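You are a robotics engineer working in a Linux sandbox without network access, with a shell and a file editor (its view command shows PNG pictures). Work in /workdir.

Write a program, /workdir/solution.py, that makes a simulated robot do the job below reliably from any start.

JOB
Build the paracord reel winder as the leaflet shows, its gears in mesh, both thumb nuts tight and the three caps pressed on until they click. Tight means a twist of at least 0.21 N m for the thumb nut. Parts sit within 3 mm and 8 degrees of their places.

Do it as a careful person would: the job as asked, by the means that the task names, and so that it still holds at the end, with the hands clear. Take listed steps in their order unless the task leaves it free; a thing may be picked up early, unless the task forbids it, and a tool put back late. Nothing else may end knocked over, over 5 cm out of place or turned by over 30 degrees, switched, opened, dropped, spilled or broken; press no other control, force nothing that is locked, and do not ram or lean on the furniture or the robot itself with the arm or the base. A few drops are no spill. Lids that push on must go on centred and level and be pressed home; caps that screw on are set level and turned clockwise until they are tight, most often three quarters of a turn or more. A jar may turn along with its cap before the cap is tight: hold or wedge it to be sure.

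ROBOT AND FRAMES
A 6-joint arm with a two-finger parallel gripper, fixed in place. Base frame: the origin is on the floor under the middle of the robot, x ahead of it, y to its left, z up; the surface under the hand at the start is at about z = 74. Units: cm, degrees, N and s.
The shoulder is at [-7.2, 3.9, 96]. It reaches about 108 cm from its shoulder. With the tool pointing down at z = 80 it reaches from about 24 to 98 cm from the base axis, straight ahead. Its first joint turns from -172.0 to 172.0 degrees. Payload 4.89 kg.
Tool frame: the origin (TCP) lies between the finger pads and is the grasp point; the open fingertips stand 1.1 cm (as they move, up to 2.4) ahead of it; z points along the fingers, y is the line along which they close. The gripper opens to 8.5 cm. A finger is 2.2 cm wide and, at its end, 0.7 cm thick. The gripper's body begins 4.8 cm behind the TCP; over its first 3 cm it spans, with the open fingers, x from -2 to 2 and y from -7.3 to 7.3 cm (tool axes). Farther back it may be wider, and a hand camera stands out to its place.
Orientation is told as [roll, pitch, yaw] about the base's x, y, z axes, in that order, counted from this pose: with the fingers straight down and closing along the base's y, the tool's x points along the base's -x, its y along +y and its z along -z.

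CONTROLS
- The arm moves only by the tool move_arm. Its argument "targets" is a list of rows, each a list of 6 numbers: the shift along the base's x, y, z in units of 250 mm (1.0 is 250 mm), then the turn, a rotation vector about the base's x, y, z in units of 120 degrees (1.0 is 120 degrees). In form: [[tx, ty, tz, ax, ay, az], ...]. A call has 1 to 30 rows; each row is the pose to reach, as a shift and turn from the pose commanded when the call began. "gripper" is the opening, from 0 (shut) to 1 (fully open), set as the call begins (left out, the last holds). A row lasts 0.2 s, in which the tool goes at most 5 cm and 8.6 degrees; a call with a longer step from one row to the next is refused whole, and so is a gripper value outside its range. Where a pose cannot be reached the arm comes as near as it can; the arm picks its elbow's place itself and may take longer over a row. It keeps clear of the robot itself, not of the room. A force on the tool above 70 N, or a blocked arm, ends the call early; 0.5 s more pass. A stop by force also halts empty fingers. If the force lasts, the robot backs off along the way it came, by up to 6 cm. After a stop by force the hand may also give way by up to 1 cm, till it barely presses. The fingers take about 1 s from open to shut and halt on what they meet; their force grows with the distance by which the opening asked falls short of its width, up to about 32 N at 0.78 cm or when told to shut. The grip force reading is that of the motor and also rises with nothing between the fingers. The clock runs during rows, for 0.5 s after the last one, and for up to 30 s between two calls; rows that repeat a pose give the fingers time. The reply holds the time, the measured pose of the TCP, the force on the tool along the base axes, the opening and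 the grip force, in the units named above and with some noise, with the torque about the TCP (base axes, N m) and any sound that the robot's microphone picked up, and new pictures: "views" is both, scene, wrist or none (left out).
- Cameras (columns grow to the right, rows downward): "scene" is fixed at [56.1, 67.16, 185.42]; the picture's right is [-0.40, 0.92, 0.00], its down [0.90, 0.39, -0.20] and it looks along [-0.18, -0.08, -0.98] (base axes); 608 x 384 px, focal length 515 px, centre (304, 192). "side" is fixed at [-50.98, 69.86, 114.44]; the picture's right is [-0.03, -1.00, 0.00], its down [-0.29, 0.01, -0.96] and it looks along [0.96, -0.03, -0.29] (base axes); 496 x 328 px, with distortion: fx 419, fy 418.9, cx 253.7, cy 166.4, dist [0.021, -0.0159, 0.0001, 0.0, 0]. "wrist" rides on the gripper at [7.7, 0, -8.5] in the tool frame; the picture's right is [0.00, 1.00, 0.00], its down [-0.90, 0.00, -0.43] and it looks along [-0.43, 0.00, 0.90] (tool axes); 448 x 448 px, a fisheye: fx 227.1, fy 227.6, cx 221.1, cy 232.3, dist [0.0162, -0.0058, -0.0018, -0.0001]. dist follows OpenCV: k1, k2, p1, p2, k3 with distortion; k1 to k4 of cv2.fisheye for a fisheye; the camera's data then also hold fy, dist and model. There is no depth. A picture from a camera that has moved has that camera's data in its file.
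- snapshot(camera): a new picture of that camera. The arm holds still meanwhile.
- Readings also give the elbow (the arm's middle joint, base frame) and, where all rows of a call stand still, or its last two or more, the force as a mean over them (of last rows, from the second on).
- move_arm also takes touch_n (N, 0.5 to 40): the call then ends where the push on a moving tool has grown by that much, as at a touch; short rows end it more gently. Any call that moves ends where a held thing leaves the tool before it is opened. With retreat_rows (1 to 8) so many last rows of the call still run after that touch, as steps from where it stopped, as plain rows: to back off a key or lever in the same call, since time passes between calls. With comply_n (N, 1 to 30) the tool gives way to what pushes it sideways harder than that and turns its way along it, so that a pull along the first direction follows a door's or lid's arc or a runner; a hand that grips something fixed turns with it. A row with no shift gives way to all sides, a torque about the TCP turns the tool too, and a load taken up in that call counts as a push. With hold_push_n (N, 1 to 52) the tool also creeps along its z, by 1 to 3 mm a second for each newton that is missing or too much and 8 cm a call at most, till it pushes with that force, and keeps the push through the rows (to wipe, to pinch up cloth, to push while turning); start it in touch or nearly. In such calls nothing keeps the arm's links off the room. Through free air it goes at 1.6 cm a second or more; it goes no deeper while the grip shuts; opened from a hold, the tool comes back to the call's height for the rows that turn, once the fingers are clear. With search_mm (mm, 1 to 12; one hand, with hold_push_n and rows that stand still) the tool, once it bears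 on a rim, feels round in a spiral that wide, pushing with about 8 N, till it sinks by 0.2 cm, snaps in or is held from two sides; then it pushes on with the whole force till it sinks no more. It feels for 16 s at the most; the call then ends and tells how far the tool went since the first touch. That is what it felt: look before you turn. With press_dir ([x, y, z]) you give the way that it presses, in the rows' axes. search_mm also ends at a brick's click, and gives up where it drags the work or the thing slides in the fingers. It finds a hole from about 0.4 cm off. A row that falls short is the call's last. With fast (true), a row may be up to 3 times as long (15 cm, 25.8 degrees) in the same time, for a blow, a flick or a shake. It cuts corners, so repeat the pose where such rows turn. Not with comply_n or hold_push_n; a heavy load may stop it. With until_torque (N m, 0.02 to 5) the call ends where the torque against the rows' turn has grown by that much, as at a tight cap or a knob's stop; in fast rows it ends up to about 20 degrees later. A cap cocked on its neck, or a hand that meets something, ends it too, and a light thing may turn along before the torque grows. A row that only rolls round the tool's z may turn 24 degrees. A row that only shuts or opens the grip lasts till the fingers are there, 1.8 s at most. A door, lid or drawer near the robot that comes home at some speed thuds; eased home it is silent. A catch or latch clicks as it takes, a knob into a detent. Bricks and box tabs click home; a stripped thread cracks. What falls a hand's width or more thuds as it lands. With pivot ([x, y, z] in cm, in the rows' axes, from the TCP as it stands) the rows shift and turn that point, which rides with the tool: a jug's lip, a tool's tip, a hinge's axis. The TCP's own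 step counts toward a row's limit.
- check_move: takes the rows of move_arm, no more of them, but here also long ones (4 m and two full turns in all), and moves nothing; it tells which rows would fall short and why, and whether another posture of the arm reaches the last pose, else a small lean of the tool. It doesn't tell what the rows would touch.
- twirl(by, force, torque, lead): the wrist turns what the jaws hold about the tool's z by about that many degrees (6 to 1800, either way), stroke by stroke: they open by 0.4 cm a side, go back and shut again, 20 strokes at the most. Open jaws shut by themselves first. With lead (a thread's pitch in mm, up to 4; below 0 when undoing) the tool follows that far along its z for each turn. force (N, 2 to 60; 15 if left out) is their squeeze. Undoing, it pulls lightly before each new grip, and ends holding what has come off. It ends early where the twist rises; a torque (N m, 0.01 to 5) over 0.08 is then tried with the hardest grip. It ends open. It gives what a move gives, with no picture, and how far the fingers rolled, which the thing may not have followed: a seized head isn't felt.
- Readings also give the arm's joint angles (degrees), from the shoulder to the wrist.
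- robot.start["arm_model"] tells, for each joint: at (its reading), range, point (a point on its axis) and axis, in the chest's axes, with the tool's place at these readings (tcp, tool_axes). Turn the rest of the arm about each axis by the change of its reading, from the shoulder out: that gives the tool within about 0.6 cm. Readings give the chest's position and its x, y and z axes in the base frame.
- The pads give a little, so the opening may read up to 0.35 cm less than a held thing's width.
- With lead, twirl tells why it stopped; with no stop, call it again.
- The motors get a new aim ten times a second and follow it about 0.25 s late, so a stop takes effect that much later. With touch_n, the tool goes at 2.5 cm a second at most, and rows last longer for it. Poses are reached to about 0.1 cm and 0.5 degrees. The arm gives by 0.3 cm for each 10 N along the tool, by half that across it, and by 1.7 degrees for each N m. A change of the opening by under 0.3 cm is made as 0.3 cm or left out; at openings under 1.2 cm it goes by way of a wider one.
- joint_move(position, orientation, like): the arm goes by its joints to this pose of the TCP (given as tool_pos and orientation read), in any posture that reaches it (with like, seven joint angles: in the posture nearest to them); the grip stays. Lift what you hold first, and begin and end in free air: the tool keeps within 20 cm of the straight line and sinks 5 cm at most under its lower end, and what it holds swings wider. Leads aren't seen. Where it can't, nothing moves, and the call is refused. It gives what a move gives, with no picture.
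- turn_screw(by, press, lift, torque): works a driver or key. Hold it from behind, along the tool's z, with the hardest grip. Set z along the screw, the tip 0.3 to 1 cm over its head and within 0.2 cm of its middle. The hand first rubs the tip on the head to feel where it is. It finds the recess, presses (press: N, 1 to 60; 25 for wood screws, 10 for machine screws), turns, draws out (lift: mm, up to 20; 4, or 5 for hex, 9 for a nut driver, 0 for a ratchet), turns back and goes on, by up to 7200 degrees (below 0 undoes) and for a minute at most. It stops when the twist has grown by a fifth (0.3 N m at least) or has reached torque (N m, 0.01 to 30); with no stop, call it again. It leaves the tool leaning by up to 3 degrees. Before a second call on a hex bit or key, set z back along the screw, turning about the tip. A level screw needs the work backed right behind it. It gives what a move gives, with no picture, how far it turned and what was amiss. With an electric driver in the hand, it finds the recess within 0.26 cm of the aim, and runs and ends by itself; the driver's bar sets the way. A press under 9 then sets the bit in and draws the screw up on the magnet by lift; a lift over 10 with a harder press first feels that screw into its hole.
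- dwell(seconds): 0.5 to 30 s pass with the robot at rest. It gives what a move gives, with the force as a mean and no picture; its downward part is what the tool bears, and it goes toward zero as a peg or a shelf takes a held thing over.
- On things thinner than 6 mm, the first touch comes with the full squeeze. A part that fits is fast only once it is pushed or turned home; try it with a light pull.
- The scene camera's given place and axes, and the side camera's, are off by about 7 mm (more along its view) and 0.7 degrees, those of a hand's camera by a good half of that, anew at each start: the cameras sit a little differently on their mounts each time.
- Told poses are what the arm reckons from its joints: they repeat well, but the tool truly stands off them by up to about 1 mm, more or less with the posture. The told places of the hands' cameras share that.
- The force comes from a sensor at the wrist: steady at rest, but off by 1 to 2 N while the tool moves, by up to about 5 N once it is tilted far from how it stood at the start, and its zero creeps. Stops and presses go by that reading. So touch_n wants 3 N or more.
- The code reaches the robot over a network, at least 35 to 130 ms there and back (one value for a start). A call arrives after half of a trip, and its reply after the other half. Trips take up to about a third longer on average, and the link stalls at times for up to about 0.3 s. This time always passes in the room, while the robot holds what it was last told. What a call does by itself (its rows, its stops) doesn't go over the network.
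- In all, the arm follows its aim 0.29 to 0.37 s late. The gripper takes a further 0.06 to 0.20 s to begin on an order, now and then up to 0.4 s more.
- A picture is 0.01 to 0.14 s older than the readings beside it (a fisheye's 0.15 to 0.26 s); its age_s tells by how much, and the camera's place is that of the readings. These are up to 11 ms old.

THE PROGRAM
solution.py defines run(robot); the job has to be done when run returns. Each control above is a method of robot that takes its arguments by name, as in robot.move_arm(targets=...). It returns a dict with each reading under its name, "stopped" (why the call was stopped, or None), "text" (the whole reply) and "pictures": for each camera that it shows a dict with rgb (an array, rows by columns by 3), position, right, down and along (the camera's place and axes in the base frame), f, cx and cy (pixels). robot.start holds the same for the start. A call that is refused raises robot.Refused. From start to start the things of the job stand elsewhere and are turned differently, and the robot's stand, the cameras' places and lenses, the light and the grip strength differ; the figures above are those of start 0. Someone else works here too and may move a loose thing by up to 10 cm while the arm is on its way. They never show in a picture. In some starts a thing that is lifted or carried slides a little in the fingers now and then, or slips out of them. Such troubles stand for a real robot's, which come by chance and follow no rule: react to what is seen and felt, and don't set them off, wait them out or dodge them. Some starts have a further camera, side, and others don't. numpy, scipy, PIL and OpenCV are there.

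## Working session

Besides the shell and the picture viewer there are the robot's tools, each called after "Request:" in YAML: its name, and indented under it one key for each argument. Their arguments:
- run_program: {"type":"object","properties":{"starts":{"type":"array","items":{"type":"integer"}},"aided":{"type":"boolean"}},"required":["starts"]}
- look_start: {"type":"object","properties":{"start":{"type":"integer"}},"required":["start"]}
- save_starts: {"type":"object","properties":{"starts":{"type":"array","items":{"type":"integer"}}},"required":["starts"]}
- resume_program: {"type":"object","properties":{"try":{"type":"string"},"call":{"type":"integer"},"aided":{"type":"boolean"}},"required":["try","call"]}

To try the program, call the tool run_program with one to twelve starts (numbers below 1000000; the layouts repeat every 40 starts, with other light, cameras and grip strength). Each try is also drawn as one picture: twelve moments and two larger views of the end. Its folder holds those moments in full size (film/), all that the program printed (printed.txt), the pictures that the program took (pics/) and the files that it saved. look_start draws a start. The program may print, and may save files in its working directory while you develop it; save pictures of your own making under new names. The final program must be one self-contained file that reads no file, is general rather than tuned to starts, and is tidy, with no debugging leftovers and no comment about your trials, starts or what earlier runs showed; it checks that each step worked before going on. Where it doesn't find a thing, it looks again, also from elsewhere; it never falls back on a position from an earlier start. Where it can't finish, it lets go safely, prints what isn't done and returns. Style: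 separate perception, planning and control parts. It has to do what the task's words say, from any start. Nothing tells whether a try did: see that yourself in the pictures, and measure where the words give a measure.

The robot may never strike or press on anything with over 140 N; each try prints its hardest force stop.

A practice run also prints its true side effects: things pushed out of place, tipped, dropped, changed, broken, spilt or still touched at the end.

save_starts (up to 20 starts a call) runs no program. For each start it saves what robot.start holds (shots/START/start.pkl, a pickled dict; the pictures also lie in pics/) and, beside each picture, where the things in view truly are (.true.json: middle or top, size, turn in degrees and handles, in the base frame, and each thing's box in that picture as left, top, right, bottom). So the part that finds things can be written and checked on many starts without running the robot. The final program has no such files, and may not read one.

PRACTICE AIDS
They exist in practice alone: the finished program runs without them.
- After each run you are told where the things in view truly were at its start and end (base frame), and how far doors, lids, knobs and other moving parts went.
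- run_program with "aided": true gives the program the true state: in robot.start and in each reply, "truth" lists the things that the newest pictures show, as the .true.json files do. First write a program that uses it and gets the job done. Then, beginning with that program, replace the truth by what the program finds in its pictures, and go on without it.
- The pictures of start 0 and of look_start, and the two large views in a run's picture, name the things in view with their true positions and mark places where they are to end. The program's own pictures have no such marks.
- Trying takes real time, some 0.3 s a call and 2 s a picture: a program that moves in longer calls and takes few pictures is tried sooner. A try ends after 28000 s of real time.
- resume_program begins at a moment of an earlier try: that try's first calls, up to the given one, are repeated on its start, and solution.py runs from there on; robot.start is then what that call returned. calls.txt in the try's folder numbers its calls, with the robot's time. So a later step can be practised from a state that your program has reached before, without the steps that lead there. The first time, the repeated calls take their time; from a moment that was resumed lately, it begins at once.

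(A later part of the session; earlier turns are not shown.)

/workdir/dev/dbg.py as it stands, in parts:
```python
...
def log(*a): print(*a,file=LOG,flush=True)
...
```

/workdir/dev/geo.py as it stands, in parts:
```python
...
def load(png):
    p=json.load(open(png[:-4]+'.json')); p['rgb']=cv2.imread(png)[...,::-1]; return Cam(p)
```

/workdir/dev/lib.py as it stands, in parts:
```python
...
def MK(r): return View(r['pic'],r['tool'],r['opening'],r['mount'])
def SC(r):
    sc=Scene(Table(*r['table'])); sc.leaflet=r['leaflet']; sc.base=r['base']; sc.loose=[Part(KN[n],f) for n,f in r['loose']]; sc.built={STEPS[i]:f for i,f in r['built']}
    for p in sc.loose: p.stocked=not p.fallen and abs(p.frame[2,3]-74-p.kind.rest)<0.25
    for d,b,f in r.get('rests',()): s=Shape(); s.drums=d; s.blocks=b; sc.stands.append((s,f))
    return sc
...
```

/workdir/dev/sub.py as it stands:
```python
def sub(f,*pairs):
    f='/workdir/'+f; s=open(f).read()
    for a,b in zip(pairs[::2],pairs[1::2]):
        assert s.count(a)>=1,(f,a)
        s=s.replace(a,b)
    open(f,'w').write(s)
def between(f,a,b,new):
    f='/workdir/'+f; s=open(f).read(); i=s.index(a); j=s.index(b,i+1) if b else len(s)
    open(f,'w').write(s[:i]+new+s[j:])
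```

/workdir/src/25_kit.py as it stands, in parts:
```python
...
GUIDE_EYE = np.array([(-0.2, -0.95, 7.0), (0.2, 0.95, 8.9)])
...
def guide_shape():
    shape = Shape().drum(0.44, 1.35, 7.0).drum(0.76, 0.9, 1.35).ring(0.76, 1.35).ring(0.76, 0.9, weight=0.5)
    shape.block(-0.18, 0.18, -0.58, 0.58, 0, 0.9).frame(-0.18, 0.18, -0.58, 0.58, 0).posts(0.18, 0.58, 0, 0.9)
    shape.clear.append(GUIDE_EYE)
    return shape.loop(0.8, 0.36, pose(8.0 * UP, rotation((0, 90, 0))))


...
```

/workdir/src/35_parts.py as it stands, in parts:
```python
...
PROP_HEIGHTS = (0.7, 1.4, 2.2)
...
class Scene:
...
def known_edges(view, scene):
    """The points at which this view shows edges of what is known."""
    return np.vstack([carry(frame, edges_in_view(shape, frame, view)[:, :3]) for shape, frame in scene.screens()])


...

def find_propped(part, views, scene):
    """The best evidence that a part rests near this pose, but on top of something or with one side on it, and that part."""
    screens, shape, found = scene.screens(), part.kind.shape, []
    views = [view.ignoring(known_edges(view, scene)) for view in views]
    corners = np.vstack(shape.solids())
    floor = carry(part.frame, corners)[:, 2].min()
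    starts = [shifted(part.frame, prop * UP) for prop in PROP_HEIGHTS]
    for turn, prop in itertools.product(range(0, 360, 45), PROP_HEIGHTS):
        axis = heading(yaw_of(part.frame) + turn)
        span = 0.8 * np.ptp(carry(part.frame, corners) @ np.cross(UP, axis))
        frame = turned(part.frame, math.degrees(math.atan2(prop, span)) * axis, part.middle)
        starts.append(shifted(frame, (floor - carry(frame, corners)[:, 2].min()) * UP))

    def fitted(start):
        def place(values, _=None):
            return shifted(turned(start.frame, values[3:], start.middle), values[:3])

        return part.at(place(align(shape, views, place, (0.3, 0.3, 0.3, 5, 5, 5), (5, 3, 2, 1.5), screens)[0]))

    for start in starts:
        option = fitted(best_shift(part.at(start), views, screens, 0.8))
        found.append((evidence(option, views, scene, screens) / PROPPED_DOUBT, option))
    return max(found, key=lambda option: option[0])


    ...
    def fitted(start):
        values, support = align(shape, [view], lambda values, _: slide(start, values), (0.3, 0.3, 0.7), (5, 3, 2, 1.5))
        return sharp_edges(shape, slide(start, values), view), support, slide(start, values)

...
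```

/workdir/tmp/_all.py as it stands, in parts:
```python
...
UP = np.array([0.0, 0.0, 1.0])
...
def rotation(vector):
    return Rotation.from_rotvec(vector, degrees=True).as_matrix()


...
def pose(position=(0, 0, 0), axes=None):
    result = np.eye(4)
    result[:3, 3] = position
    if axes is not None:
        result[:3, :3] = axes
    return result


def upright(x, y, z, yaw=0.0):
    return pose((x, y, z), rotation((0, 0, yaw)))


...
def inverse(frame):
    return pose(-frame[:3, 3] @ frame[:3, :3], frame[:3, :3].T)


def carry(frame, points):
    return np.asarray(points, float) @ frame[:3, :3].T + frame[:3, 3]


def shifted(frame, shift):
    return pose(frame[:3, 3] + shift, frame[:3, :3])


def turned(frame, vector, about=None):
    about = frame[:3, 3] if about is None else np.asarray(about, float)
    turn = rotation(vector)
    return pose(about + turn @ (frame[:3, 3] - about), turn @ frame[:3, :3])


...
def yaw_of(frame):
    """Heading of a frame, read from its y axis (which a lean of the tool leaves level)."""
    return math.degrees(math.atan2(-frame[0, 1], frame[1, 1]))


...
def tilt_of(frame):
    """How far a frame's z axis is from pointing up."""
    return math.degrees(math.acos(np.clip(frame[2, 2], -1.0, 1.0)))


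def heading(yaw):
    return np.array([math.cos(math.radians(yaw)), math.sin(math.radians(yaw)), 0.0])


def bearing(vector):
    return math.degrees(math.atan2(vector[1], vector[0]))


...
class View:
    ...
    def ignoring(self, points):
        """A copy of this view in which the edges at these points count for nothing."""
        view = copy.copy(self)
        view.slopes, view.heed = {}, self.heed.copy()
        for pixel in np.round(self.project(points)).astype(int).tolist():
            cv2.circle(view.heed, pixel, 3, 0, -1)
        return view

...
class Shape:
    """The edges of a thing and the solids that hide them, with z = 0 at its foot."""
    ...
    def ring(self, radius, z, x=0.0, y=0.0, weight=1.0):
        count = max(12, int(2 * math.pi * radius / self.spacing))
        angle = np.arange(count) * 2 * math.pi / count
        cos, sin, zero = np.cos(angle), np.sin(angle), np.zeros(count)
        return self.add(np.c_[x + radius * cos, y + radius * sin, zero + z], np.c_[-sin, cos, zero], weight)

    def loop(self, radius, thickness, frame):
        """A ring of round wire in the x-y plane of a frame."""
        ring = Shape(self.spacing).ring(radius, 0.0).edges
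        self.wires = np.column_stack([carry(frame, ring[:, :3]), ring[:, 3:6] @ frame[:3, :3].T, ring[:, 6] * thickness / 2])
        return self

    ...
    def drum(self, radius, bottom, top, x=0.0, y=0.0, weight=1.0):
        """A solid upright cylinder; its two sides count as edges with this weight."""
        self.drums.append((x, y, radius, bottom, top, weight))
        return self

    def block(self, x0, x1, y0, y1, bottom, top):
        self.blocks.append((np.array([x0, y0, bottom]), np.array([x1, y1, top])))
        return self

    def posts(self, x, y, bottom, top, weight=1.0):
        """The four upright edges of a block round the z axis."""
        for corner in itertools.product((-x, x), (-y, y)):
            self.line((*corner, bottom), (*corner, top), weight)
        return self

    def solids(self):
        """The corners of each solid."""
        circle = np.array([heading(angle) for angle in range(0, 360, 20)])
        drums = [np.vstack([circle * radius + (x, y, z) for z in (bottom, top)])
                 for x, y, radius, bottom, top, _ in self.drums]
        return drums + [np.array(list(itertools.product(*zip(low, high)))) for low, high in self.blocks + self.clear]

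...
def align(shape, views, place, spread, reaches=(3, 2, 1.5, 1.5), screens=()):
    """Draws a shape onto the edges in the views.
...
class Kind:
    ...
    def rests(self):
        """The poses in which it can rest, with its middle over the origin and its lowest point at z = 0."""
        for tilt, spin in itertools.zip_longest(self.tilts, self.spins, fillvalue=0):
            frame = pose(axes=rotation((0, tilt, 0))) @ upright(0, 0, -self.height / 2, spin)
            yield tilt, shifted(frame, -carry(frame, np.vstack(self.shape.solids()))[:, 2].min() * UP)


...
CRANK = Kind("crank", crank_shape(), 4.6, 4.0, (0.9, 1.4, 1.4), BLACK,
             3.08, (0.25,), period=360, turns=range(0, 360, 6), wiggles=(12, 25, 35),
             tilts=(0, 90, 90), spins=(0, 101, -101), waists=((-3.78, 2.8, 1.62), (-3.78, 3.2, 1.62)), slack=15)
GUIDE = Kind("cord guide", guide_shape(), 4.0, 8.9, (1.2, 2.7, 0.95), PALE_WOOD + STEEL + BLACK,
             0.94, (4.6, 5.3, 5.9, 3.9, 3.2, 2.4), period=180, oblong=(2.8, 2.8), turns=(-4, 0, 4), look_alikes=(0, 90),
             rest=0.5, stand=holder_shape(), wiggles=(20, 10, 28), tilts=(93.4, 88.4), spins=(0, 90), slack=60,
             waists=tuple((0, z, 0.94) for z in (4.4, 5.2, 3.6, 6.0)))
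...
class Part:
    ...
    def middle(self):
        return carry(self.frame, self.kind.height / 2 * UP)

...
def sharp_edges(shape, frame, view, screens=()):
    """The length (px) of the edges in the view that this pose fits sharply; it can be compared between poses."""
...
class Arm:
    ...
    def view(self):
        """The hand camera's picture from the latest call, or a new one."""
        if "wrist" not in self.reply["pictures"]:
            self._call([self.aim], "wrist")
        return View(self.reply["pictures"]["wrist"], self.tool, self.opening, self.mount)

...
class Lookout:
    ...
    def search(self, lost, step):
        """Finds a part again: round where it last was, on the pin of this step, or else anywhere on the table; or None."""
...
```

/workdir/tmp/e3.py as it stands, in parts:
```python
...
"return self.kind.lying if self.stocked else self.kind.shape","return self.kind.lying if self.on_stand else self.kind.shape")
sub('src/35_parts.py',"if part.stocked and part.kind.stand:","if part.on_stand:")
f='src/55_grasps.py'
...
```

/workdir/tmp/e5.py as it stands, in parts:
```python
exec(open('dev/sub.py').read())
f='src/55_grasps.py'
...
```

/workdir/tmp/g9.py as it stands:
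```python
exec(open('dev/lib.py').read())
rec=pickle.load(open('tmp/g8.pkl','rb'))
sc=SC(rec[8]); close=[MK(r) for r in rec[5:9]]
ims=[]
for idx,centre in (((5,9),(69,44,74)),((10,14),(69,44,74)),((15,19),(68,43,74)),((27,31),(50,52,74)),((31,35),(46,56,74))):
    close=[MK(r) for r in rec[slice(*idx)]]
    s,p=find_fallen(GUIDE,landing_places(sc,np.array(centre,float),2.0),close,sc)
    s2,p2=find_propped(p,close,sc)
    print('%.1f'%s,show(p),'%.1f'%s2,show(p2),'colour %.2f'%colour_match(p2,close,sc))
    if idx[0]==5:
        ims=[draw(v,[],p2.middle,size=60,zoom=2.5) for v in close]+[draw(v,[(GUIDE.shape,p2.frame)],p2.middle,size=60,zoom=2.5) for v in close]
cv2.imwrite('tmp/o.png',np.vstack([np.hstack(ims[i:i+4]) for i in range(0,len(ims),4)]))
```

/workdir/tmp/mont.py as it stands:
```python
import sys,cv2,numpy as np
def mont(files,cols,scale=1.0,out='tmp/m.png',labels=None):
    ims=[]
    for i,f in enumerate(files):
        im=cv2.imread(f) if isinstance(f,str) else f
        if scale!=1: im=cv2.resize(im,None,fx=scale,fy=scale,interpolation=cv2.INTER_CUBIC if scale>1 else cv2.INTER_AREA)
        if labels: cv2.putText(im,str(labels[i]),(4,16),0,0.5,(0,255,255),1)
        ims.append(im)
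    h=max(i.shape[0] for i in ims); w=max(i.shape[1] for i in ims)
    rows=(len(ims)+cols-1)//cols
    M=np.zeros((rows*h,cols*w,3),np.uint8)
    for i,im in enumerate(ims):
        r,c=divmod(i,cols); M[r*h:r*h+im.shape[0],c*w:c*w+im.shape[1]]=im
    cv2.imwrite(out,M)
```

View /workdir/tmp/o.png

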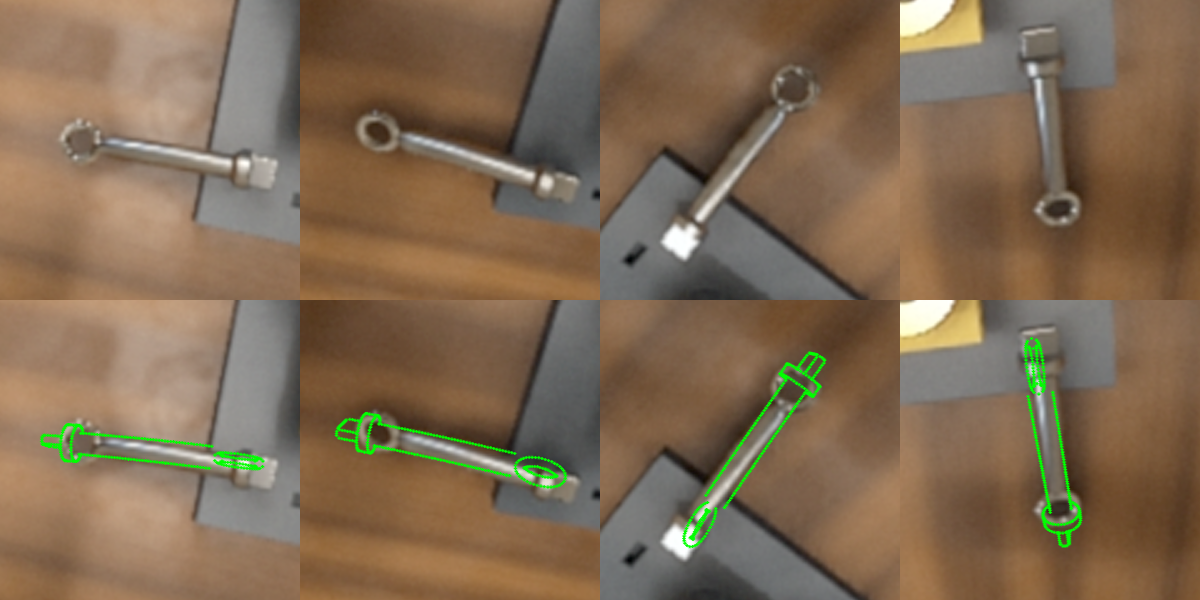

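```bash
cd /workdir && python3 - <<'EOF'
exec(open('dev/sub.py').read())
between('src/35_parts.py','def find_propped','    def fitted(start):','''def like_rests(part):
    """The resting poses that look much like this one from above: a part on its side may lie either way round."""
    if abs(tilt_of(part.frame) - 90) > 10 or part.kind.reversible or part.kind is CRANK:
        return [part.frame]
    floor = carry(part.frame, np.vstack(part.kind.shape.solids()))[:, 2].min()
    return [upright(*part.middle[:2], floor, bearing(part.frame[:3, 2]) + turn) @ rest
            for tilt, rest in part.kind.rests() if abs(tilt - 90) < 10 for turn in (0, 180)]


def propped_poses(part):
    """Poses near that of a resting part in which it lies on top of something, or with one side on it."""
    corners = np.vstack(part.kind.shape.solids())
    for rest, prop in itertools.product(like_rests(part), PROP_HEIGHTS):
        yield shifted(rest, prop * UP)
        points = carry(rest, corners)
        for axis in (heading(yaw_of(rest) + turn) for turn in range(0, 360, 45)):
            angle = math.degrees(math.atan2(prop, 0.8 * np.ptp(points @ np.cross(UP, axis))))
            frame = turned(rest, angle * axis, part.middle)
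            yield shifted(frame, (points[:, 2].min() - carry(frame, corners)[:, 2].min()) * UP)


def find_propped(part, views, scene):
    """The best evidence that a part rests near this pose, but raised or tipped by something under it, and that part."""
    screens, shape, found = scene.screens(), part.kind.shape, []
    views = [view.ignoring(known_edges(view, scene)) for view in views]

''')
sub('src/35_parts.py','    for start in starts:\n','    for start in propped_poses(part):\n')
EOF
sed -i 's/^    if idx\[0\]==5:/    if s2>28: m=plan_move((sc.loose.append(p2),sc)[1],STEPS[-1]); sc.loose.pop(); print(type(m).__name__,m and (m.to_seat,lean_of(m.grasp.tool)))\n    if idx[0]==5:/' tmp/g9.py; time OMP_NUM_THREADS=1 python3 tmp/g9.py
```

```text
22.9 cord guide[66.45 41.09 74.8 ]/144/t88 30.2 cord guide[72.05 48.36 76.76]/-124/t108 colour 0.95
Move (False, 0.0)
19.4 cord guide[66.34 41.11 74.9 ]/53/t93 27.8 cord guide[72.06 48.34 76.76]/-124/t108 colour 0.93
20.4 cord guide[66.35 41.5  74.8 ]/138/t88 31.5 cord guide[72.04 48.39 76.67]/-128/t108 colour 0.95
Move (False, 0.0)
7.0 cord guide[45.17 56.42 76.  ]/45/t88 12.2 cord guide[44.47 56.92 76.47]/-43/t90 colour 0.90
13.8 cord guide[50.78 51.82 76.1 ]/138/t93 13.3 cord guide[50.62 51.58 77.71]/138/t91 colour 0.84
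real	4m34.333s
user	3m1.620s
sys	0m0.934s
```

View /workdir/tmp/o.png

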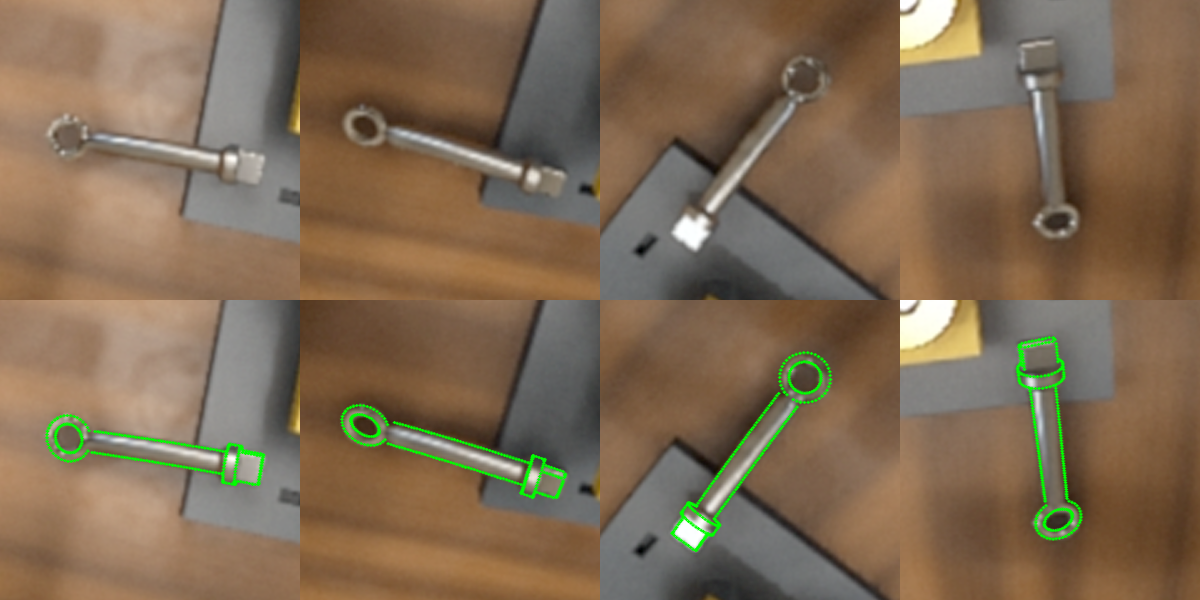

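```bash
cd /workdir && cat > tmp/g10.py <<'EOF'
exec(open('dev/lib.py').read())
rec=pickle.load(open('tmp/g8.pkl','rb'))
sc=SC(rec[8]); scr=sc.screens()
views=[MK(r) for r in rec[5:9]+rec[10:14]+rec[15:19]]
views=[v.ignoring(known_edges(v,sc)) for v in views]
def gs(R=0.8,t=0.36,z=8.0,pr=0.44,cr=0.76,c0=0.9,c1=1.35,tx=0.18,ty=0.58,top=7.0):
    shape = Shape().drum(pr, c1, top).drum(cr, c0, c1).ring(cr, c1).ring(cr, c0, weight=0.5)
    shape.block(-tx, tx, -ty, ty, 0, c0).frame(-tx, tx, -ty, ty, 0).posts(tx, ty, 0, c0)
    return shape.loop(R,t,pose(z*UP,rotation((0,90,0))))
f=upright(72.05,48.36,76.76,0)@pose(axes=rotation((0,0,-124))@rotation((0,108,0)))
def fit(sh,f):
    mid=carry(f,(0,0,4.45))
    def place(v,_=None): return shifted(turned(f,v[3:],mid),v[:3])
    g=place(align(sh,views,place,(.3,.3,.3,5,5,5),(2,1.5),scr)[0])
    return sum(sharp_edges(sh,g,v,scr) for v in views)/3,g
s,f=fit(gs(),f); s,f=fit(gs(),f); print(s)
cur=dict(R=0.8,t=0.36,z=8.0,pr=0.44,cr=0.76,c0=0.9,c1=1.35,tx=0.18,ty=0.58,top=7.0)
for it in range(2):
  for k in cur:
    for d in (0.04,-0.04):
        while True:
            t=dict(cur); t[k]+=d; s2,g=fit(gs(**t),f)
            if s2>s+0.3: cur,s,f=t,s2,g
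            else: break
  print(s,{k:round(v,2) for k,v in cur.items()})
EOF
time OMP_NUM_THREADS=1 python3 tmp/g10.py
```

```text
95.73289082841161
149.65914895786355 {'R': 0.88, 't': 0.32, 'z': 8.04, 'pr': 0.36, 'cr': 0.8, 'c0': 0.9, 'c1': 1.39, 'tx': 0.18, 'ty': 0.58, 'top': 7.0}
173.94926986406395 {'R': 0.76, 't': 0.36, 'z': 7.96, 'pr': 0.36, 'cr': 0.8, 'c0': 0.98, 'c1': 1.43, 'tx': 0.18, 'ty': 0.58, 'top': 6.96}
real	0m28.160s
user	0m21.916s
sys	0m0.317s
```

```bash
cd /workdir && grep -H "search (cord guide" runs/*/log.txt | cut -c1-230 | sed 's/runs.//; s/.log.txt//' | head -40; grep -n "truth-held" runs/033_start1/log.txt | tail -3
```

```text
024_start16:   search (cord guide[46.83 35.52 74.39]/110.8/t45,cap@3.0) -> cord guide[55.28 35.71 74.86]/178.8/t93 t1020 #399 F0.0 w8.50  (22s)
024_start16:   search (cord guide[53.78 37.72 75.51]/-150.5/t98,cord guide@13.4) -> cord guide[53.63 37.82 74.86]/-149.8/t93 t1122 #437 F0.0 w8.50  
024_start16:   search (cord guide[53.73 37.73 75.53]/-149.8/t98,cord guide@13.4) -> cord guide[46.1  33.33 74.86]/30.2/t93 t1179 #458 F0.0 w8.50  
024_start16:   search (cord guide[52.16 39.35 75.48]/-119.9/t98,cord guide@13.4) -> cord guide[52.15 39.34 74.86]/-119.3/t93 t1238 #478 F0.0 w8.47  
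024_start16:   search (cord guide[53.83 37.77 75.5 ]/-149.9/t98,cord guide@13.4) -> cord guide[53.64 37.87 74.86]/-147.2/t93 t1294 #499 F0.0 w8.50  
024_start16:   search (cord guide[53.74 37.73 75.47]/-149.9/t98,cord guide@13.4) -> cord guide[53.56 38.1  74.86]/-146.1/t93 t1353 #520 F0.0 w8.50  
024_start16:   search (cord guide[53.77 37.8  75.5 ]/-149.9/t98,cord guide@13.4) -> cord guide[53.49 37.99 74.86]/-145.3/t93 t1410 #541 F0.0 w8.50  
024_start16:   search (cord guide[53.74 37.78 75.54]/-149.9/t98,cord guide@13.4) -> cord guide[53.55 38.02 74.86]/-150.0/t93 t1469 #562 F0.0 w8.50  
024_start16:   search (cord guide[53.77 37.76 75.48]/-149.9/t98,cord guide@13.4) -> cord guide[53.48 37.95 74.86]/-147.1/t93 t1528 #583 F0.0 w8.50  
024_start16:   search (cord guide[53.77 37.76 75.5 ]/-149.9/t98,cord guide@13.4) -> cord guide[53.47 37.92 74.86]/-145.8/t93 t1586 #604 F0.0 w8.50  
024_start16:   search (cord guide[53.79 37.79 75.44]/-150.1/t98,cord guide@13.4) -> cord guide[53.6  37.99 74.86]/-147.5/t93 t1644 #625 F0.0 w8.50  
024_start16:   search (cord guide[53.69 37.74 75.56]/-149.8/t98,cord guide@13.4) -> cord guide[53.58 37.97 74.86]/-147.2/t93 t1702 #647 F0.0 w8.50  
024_start16:   search (cord guide[53.78 37.71 75.5 ]/-149.8/t98,cord guide@13.4) -> cord guide[53.59 38.   74.86]/-145.7/t93 t1760 #668 F0.0 w8.50  
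025_start17:   search (cord guide[64.04 50.17 74.37]/-40.3,cord guide@13.4) -> cord guide[64.02 50.2  74.7 ]/-41.6 t1143 #443 F0.0 w8.50  (37s)
025_start22:   search (cord guide[61.35 47.38 74.36]/-51.3,cord guide@13.4) -> cord guide[61.44 47.31 74.69]/-53.1 t1003 #415 F0.0 w8.48  (39s)
025_start40:   search (cord guide[51.52 50.37 74.4 ]/134.8,cord guide@13.4) -> cord guide[51.44 50.39 74.47]/-39.4 t1140 #445 F0.0 w8.50  (24s)
025_start45:   search (cord guide[58.47 55.9  74.45]/-53.8,cord guide@13.4) -> cord guide[46.98 45.89 74.85]/-45.9/t88 t1182 #445 F0.0 w8.50  (124s)
025_start55:   search (cord guide[60.54 40.48 74.45]/126.6,cord guide@13.4) -> cord guide[60.52 40.33 74.49]/-51.7 t1036 #414 F0.0 w8.48  (39s)
025_start56:   search (cord guide[46.73 35.41 74.42]/110.8/t45,cap@3.0) -> cord guide[46.56 35.61 74.81]/91.5/t88 t1062 #417 F0.0 w8.50  (32s)
033_start1:   search (cord guide[60.73 46.03 79.66]/-36.3,cord guide@13.4) -> cord guide[60.88 45.97 74.78]/-34.7 t2784 #1008 F0.0 w8.47  (36s)
033_start59:   search (cord guide[67.35 37.31 79.54]/126.3,cord guide@13.4) -> cord guide[67.77 37.58 74.84]/126.0/t88 t3010 #1065 F0.0 w8.50  (32s)
033_start59:   search (cord guide[42.48 37.03 76.3 ]/-60.6/t98,cord guide@13.4) -> cord guide[42.27 36.99 74.84]/118.8/t88 t3086 #1086 F0.0 w8.50  (31s)
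034_start87:   search (cord guide[57.96 57.56 78.55]/129.5,cord guide@13.4) -> cord guide[58.27 48.45 74.86]/141.8/t93 t1133 #447 F0.0 w8.50  (36s)
034_start87:   search (cord guide[30.41 68.06 74.88]/149.9/t93,cord guide@13.4) -> cord guide[30.44 68.05 74.86]/150.5/t93 t1202 #468 F0.0 w8.50  (33s)
034_start96:   search (cord guide[46.71 35.56 74.5 ]/-69.5/t45,cap@3.0) -> cord guide[46.61 37.09 74.96]/0.9/t93 t1299 #473 F0.0 w8.50  (31s)
034_start96:   search (cord guide[58.31 49.97 74.53]/-40.7,cord guide@13.4) -> cord guide[56.36 49.66 76.93]/-32.9/t107 t1461 #528 F0.0 w8.50  (33s)
034_start96:   search (cord guide[49.8  40.02 74.85]/-90.2/t87,cord guide@13.4) -> cord guide[49.84 40.06 74.96]/-90.1/t93 t1529 #548 F0.0 w8.50  (28s)
034_start96:   search (cord guide[58.31 49.96 74.53]/-40.6,cord guide@13.4) -> None t2088 #679 F0.0 w8.50  (662s)
034_start96:   search (cord guide[58.31 49.96 74.53]/-40.6,cord guide@13.4) -> None t2569 #787 F0.0 w8.50  (626s)
035_start136:   search (cord guide[46.8  35.51 74.39]/110.5/t45,cap@3.0) -> cord guide[46.85 33.81 74.89]/6.5/t93 t1051 #396 F0.0 w8.47  (32s)
035_start136:   search (cord guide[46.3  33.46 74.42]/30.1/t69,cord guide@13.4) -> cord guide[46.29 33.42 74.89]/30.3/t93 t1288 #498 F0.0 w8.47  (33s)
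035_start136:   search (cord guide[46.63 33.65 74.13]/30.5/t59,cord guide@13.4) -> cord guide[46.07 33.55 74.89]/30.1/t93 t1482 #583 F0.0 w8.50  (29s)
035_start176:   search (cord guide[46.9  35.79 74.37]/110.4/t45,cap@3.0) -> cord guide[46.85 35.91 74.74]/88.3/t88 t1068 #397 F0.0 w8.50  (35s)
035_start176:   search (cord guide[46.26 33.56 74.57]/122.1/t84,cord guide@13.4) -> cord guide[46.29 33.84 74.74]/118.2/t88 t1302 #497 F0.0 w8.50  (33s)
035_start216:   search (cord guide[46.66 35.75 74.51]/-69.1/t45,cap@3.0) -> cord guide[46.56 34.89 74.95]/-5.4/t93 t1074 #396 F0.0 w8.50  (33s)
035_start216:   search (cord guide[17.74 63.37 74.97]/-30.2/t93,cord guide@13.4) -> cord guide[17.68 63.36 74.95]/-30.4/t93 t1186 #431 F0.0 w8.50  (34s)
035_start96:   search (cord guide[46.69 35.56 74.45]/110.5/t45,cap@3.0) -> cord guide[46.25 37.38 74.94]/0.2/t93 t1082 #396 F0.0 w8.48  (32s)
038_start176:   search (cord guide[46.22 33.52 74.63]/120.1/t84,cord guide@13.4) -> cord guide[46.08 33.53 74.74]/119.0/t88 t1192 #24 F0.0 w8.50  (36s)
040_start129:   search (cord guide[73.8  49.14 79.33]/148.9,cord guide@13.4) -> None t1666 #608 F0.0 w8.50  (762s)
040_start129:   search (cord guide[73.8  49.14 79.33]/148.9,cord guide@13.4) -> None t2146 #716 F0.0 w8.50  (705s)
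546:    truth-held [-0.06  0.06  0.11] 0 [2.4, 2.4, 1.4] 0
549:    truth-held [-0.02 -0.01  0.1 ] 0 [2.4, 2.4, 1.4] 0
559:    truth-held [-0.12 -0.05  0.01] 0 [1.6, 1.9, 8.9] 0
```

```bash
cd /workdir && cat > tmp/g11.py <<'EOF'
exec(open('dev/lib.py').read())
import re,subprocess
out=[]
for l in subprocess.getoutput("grep -H 'search (cord guide' runs/*/log.txt").splitlines():
    m=re.search(r'runs/(.*)/log.*-> cord guide\[(.*?)\]/(.*?)/t(\d+) t\d+ #(\d+)',l)
    if not m or m[1]=='024_start16' and int(m[5])>460: continue
    rec=[r for r in pickle.load(open(f'runs/{m[1]}/rec.pkl','rb')) if r['n']<=int(m[5])]
    pos=np.array(m[2].split(),float); yaw=float(m[3]); t=int(m[4])
    ax=rotation((0,0,yaw))@rotation((0,t,0)) if t>90 else rotation((0,0,yaw-90))@rotation((0,88.4,0))@rotation((0,0,90))
    out.append((m[1],pose(pos,ax),rec[-4:]))
pickle.dump(out,open('tmp/g11.pkl','wb')); print(len(out))
EOF
OMP_NUM_THREADS=1 python3 tmp/g11.py
cat > tmp/g12.py <<'EOF'
exec(open('dev/lib.py').read())
def gs(R=0.77,t=0.36,z=7.95,pr=0.44,cr=0.8,c0=0.95,c1=1.4,tx=0.18,ty=0.58,top=7.0):
    shape = Shape().drum(pr, c1, top).drum(cr, c0, c1).ring(cr, c1).ring(cr, c0, weight=0.5)
    shape.block(-tx, tx, -ty, ty, 0, c0).frame(-tx, tx, -ty, ty, 0).posts(tx, ty, 0, c0)
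    return shape.loop(R,t,pose(z*UP,rotation((0,90,0))))
V_=[GUIDE.shape,gs(),gs(pr=0.40),gs(pr=0.36),gs(pr=0.48),gs(pr=0.4,c0=0.9),gs(pr=0.4,c0=1.0)]
rows=[]
for run,f,rs in pickle.load(open('tmp/g11.pkl','rb')):
    sc=SC(rs[-1]); scr=sc.screens(); views=[MK(r) for r in rs]; views=[v.ignoring(known_edges(v,sc)) for v in views]
    row=[]
    for sh in V_:
        best=0
        for g in (f,f@pose(8.9*UP,rotation((180,0,0))))[:1]:
            mid=carry(g,(0,0,4.45))
            def place(v,_=None): return shifted(turned(g,v[3:],mid),v[:3])
            h=place(align(sh,views,place,(.3,.3,.1,3,3,3),(3,2,1.5),scr)[0])
            best=max(best,sum(sharp_edges(sh,h,v,scr) for v in views)/2.54)
        row.append(best)
    rows.append(row); print(run,np.round(row))
print(np.mean(rows,0))
EOF
time OMP_NUM_THREADS=1 python3 tmp/g12.py
```

```text
21
024_start16 [38. 37. 38. 40. 32. 38. 39.]
024_start16 [36. 39. 49. 42. 34. 49. 49.]
024_start16 [49. 47. 46. 46. 36. 45. 46.]
025_start45 [27. 26. 27. 26. 27. 27. 26.]
025_start56 [51. 54. 48. 46. 57. 46. 49.]
033_start59 [54. 56. 54. 49. 51. 53. 52.]
033_start59 [38. 37. 40. 47. 36. 39. 39.]
034_start87 [65. 70. 62. 58. 76. 58. 63.]
034_start87 [62. 65. 59. 57. 72. 56. 61.]
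034_start96 [61. 64. 62. 57. 68. 59. 63.]
034_start96 [48. 52. 58. 65. 49. 55. 60.]
034_start96 [53. 58. 61. 68. 62. 60. 61.]
035_start136 [55. 54. 51. 56. 58. 49. 51.]
035_start136 [45. 49. 45. 47. 63. 44. 44.]
035_start136 [47. 50. 52. 50. 51. 49. 53.]
035_start176 [44. 48. 47. 47. 52. 44. 47.]
035_start176 [33. 37. 40. 43. 39. 39. 40.]
035_start216 [52. 56. 54. 56. 62. 51. 56.]
035_start216 [63. 64. 65. 59. 68. 64. 66.]
035_start96 [63. 64. 64. 59. 68. 62. 65.]
038_start176 [32. 36. 42. 47. 33. 40. 42.]
[48.355 50.722 50.732 50.655 52.083 48.928 51.053]
real	0m34.328s
user	0m22.285s
sys	0m0.281s
```

```bash
cd /workdir && python3 - <<'EOF'
exec(open('dev/sub.py').read())
between('src/25_kit.py','def guide_shape','def holder_shape','''def guide_shape():
    shape = Shape().drum(0.41, 1.4, 7.0).drum(0.8, 0.95, 1.4).ring(0.8, 1.4).ring(0.8, 0.95, weight=0.5)
    shape.block(-0.18, 0.18, -0.58, 0.58, 0, 0.95).frame(-0.18, 0.18, -0.58, 0.58, 0).posts(0.18, 0.58, 0, 0.95)
    shape.clear.append(GUIDE_EYE)
    return shape.loop(0.77, 0.36, pose(7.95 * UP, rotation((0, 90, 0))))


''')
EOF
tail -22 runs/040_start131/log.txt | cut -c1-220; ls runs/040_start131 runs/040_start131/film | head -40
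```

```text
   fit_held  -> [-0.04  0.02  3.42]/-0.0  
   refit_base  -> [46.81 54.43 74.09]/-45.4  
   hover  -> [53.44 47.71 75.47]/4.6 t458 #163 F0.0 w1.76  foot[ 9.5  -0.03  8.32] 
   sink (5.89,10.00,0.20) -> True t467 #166 F4.8 w1.76  foot[9.48 0.01 1.38] 
   lower  -> None t467 #166 F4.8 w1.76  foot[9.48 0.01 1.38] 
   is_seated  -> True  
   complete (pillar@9.4) -> None t472 #169 F-0.4 w2.80  (23s)
   plan_move  -> (bridge plate[32.84 45.62 75.29]/-47.1,G[c0.0 lean0 yaw133 o6.0],R[c0.0 [45.58 55.68 78.89]/-45.4],True)  
   aim_at  -> True t478 #171 F0.0 w6.00  
   fit_held  -> [-0.04  0.    1.54]/-179.9  
   take  -> None t487 #175 F-1.0 w4.00  foot[ -3.6  -16.12   3.2 ] 
   STOP stopped in row 10: the held thing left the tool; the commanded pose is now the measured one #176 [-0.02, -0.11, -0.03]
  ! hover the part has slipped #176
   get_free  -> None t495 #179 F0.2 w4.96  
   find_fallen  -> (97.37,bridge plate[40.6  50.05 74.09]/-43.2)  (22s)
   find_fallen  -> (292.67,bridge plate[40.75 49.91 74.09]/-43.2)  
   find_propped  -> (490.01,bridge plate[40.62 49.82 74.91]/-43.2/t23)  
   recognise  -> (490.01,bridge plate[40.62 49.82 74.91]/-43.2/t23) t542 #190 F0.0 w8.50  (56s)
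   search (bridge plate[40.6  50.73 87.51]/-45.4,bridge plate@-1.8) -> bridge plate[40.62 49.82 74.91]/-43.2/t23 t542 #190 F0.0 w8.50  (59s)
   plan_move  -> None  
  ! complete the hand cannot get at the bridge plate #190
   withdraw  -> None t560 #192 F0.0 w8.50  
runs/040_start131:
calls.txt
film
film.png
log.txt
pics
printed.txt
rec.pkl
solution.py

runs/040_start131/film:
00_0s.png
01_27s.png
02_56s.png
03_78s.png
04_118s.png
05_149s.png
06_197s.png
07_248s.png
08_315s.png
09_379s.png
10_472s.png
11_560s.png
```

```bash
cd /workdir && cat > tmp/p1.py <<'EOF'
exec(open('dev/lib.py').read())
rec=pickle.load(open('runs/040_start131/rec.pkl','rb'))[-6:]
pickle.dump(rec,open('tmp/p1.pkl','wb'))
ims=[cv2.resize(np.ascontiguousarray(r['pic']['rgb'][...,::-1]),(560,560)) for r in rec[-4:]]
cv2.imwrite('tmp/o.png',np.vstack([np.hstack(ims[:2]),np.hstack(ims[2:])]))
sc=SC(rec[-1])
for p in sc.loose: print(p.kind.name,carry(inverse(sc.base),p.position).round(1))
EOF
OMP_NUM_THREADS=1 python3 tmp/p1.py
```

```text
reel [ 34.8 -19.1   0. ]
crank [-0.8  8.1  0. ]
cord guide [21.9 -2.8  0.5]
thumb nut [32.3 -3.9  0. ]
thumb nut [29.6 11.5  0. ]
cap [ 9.1 -7.9  0. ]
cap [-1.7 -8.7  0. ]
cap [ 18.1 -11.2   0. ]
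bridge plate [-1.1 -7.6  0.8]
```

View /workdir/tmp/o.png

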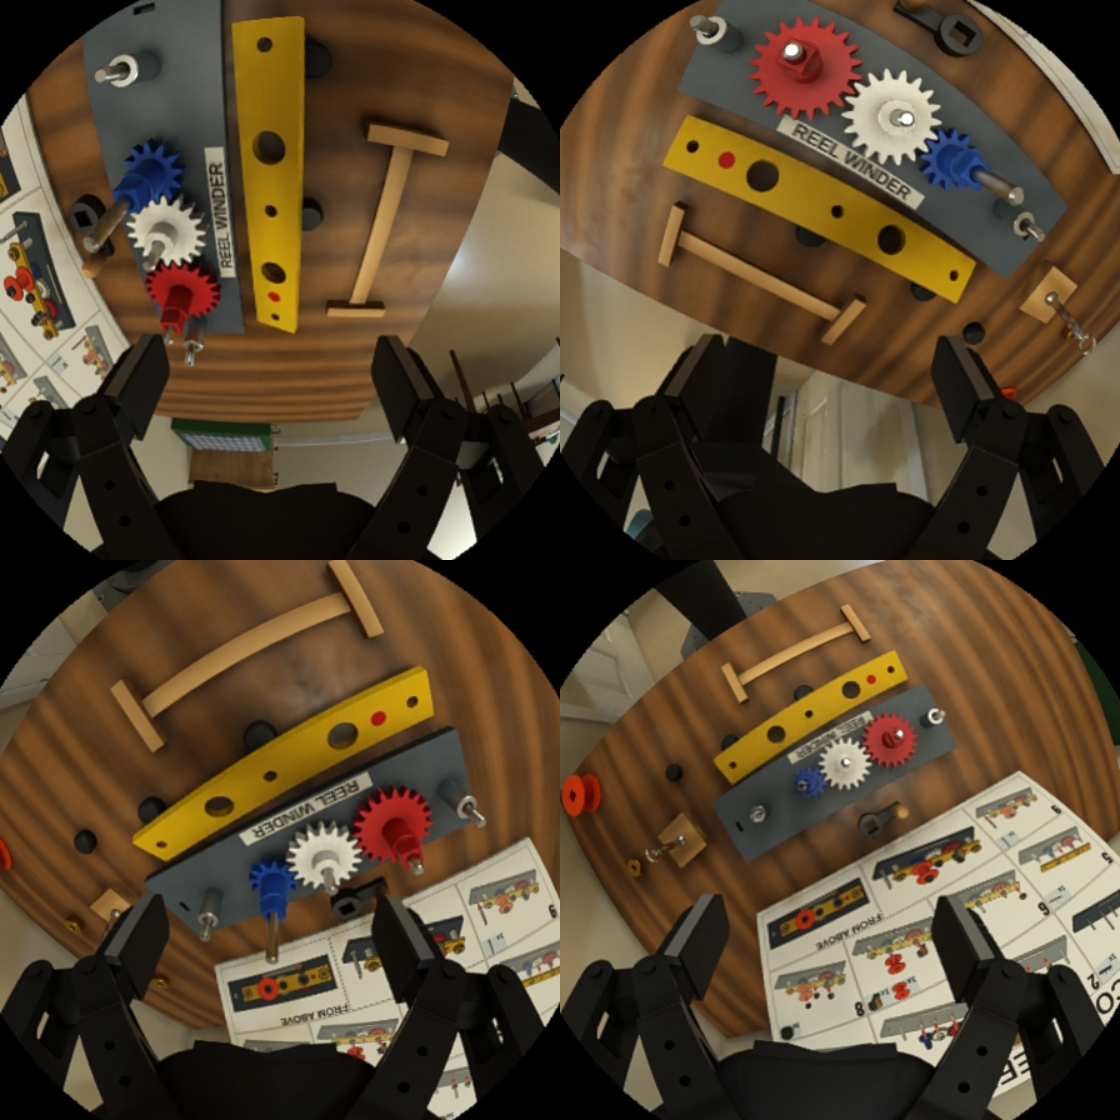

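```bash
cd /workdir && python3 - <<'EOF'
import glob,re,collections
c=collections.Counter(); n=0; ns=0; per=[]
for f in sorted(glob.glob('runs/0*/log.txt')):
    r=f.split('/')[1]
    if int(r[:3]) not in(24,25,26,34,35,40): continue
    n+=1; kind=None; k=0
    for l in open(f):
        m=re.search(r'plan_move  -> \(([a-z ]+)\[',l)
        if m: kind=m[1]
        if '  ! ' in l and 'slipped' in l: c[kind,'slip']+=1; k+=1
        if '  ! ' in l and 'has slid' in l: c[kind,'slid']+=1; k+=1
    ns+=k>0; per.append(k)
print(n,ns,per); print(sorted(c.items()))
EOF
cat dev/inject.py; cat tmp/first8.py
```

```text
64 24 [1, 0, 0, 0, 0, 1, 2, 0, 1, 0, 0, 1, 0, 0, 1, 0, 2, 0, 0, 2, 0, 0, 0, 2, 1, 1, 0, 0, 0, 4, 1, 1, 0, 0, 2, 1, 0, 0, 2, 1, 0, 0, 2, 4, 0, 0, 0, 1, 0, 0, 0, 0, 0, 0, 0, 0, 0, 0, 1, 2, 0, 0, 1, 0]
[(('bridge plate', 'slip'), 1), (('bush', 'slid'), 6), (('bush', 'slip'), 12), (('cap', 'slid'), 3), (('cap', 'slip'), 2), (('cord guide', 'slip'), 1), (('large gear', 'slid'), 1), (('large gear', 'slip'), 3), (('middle gear', 'slid'), 3), (('middle gear', 'slip'), 1), (('pillar', 'slip'), 1), (('small gear', 'slip'), 3), (('thumb nut', 'slip'), 1)]
# dev only: lets parts go in mid-carry to exercise the recovery
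DROP_CHANCE=1.0
DROP_KINDS=None
_rng=None; _dropped=set(); _travel=travel
def travel(arm, scene, goal, opening=None, load=(), views="none", lowest=CARRY_HEIGHT):
    global _rng
    b=STATE['b']; key=len(b.done)
    if _rng is None: _rng=np.random.default_rng(int(abs(arm.robot.start['pictures']['scene']['rgb'].astype(int).sum())))
    if len(load) and key not in _dropped and b.hand.part.kind is STEPS[key].kind:
        _dropped.add(key)
        if (DROP_KINDS is None or b.hand.part.kind.name in DROP_KINDS) and _rng.random()<DROP_CHANCE:
            route=plan_route(Relief(scene), arm.aim, goal, (arm.opening,)*2, load, lowest)
            n=max(1,int(len(route)*_rng.uniform(0.05,1.0))); arm.follow(route[:n]); w=arm.load_width
            log('   INJECT',b.hand.part.kind.name,carry(inverse(scene.base),b.hand.frame[:3,3])); EVENTS.append('X')
            arm.grip(w+1.0); arm.grip(0.0); raise Trouble('drop')
    _travel(arm,scene,goal,opening,load,views,lowest)
_complete=Builder.complete
def _c(s,step):
    if STEPS.index(step)>=8: raise Impasse('enough')
    _complete(s,step)
Builder.complete=_c
```

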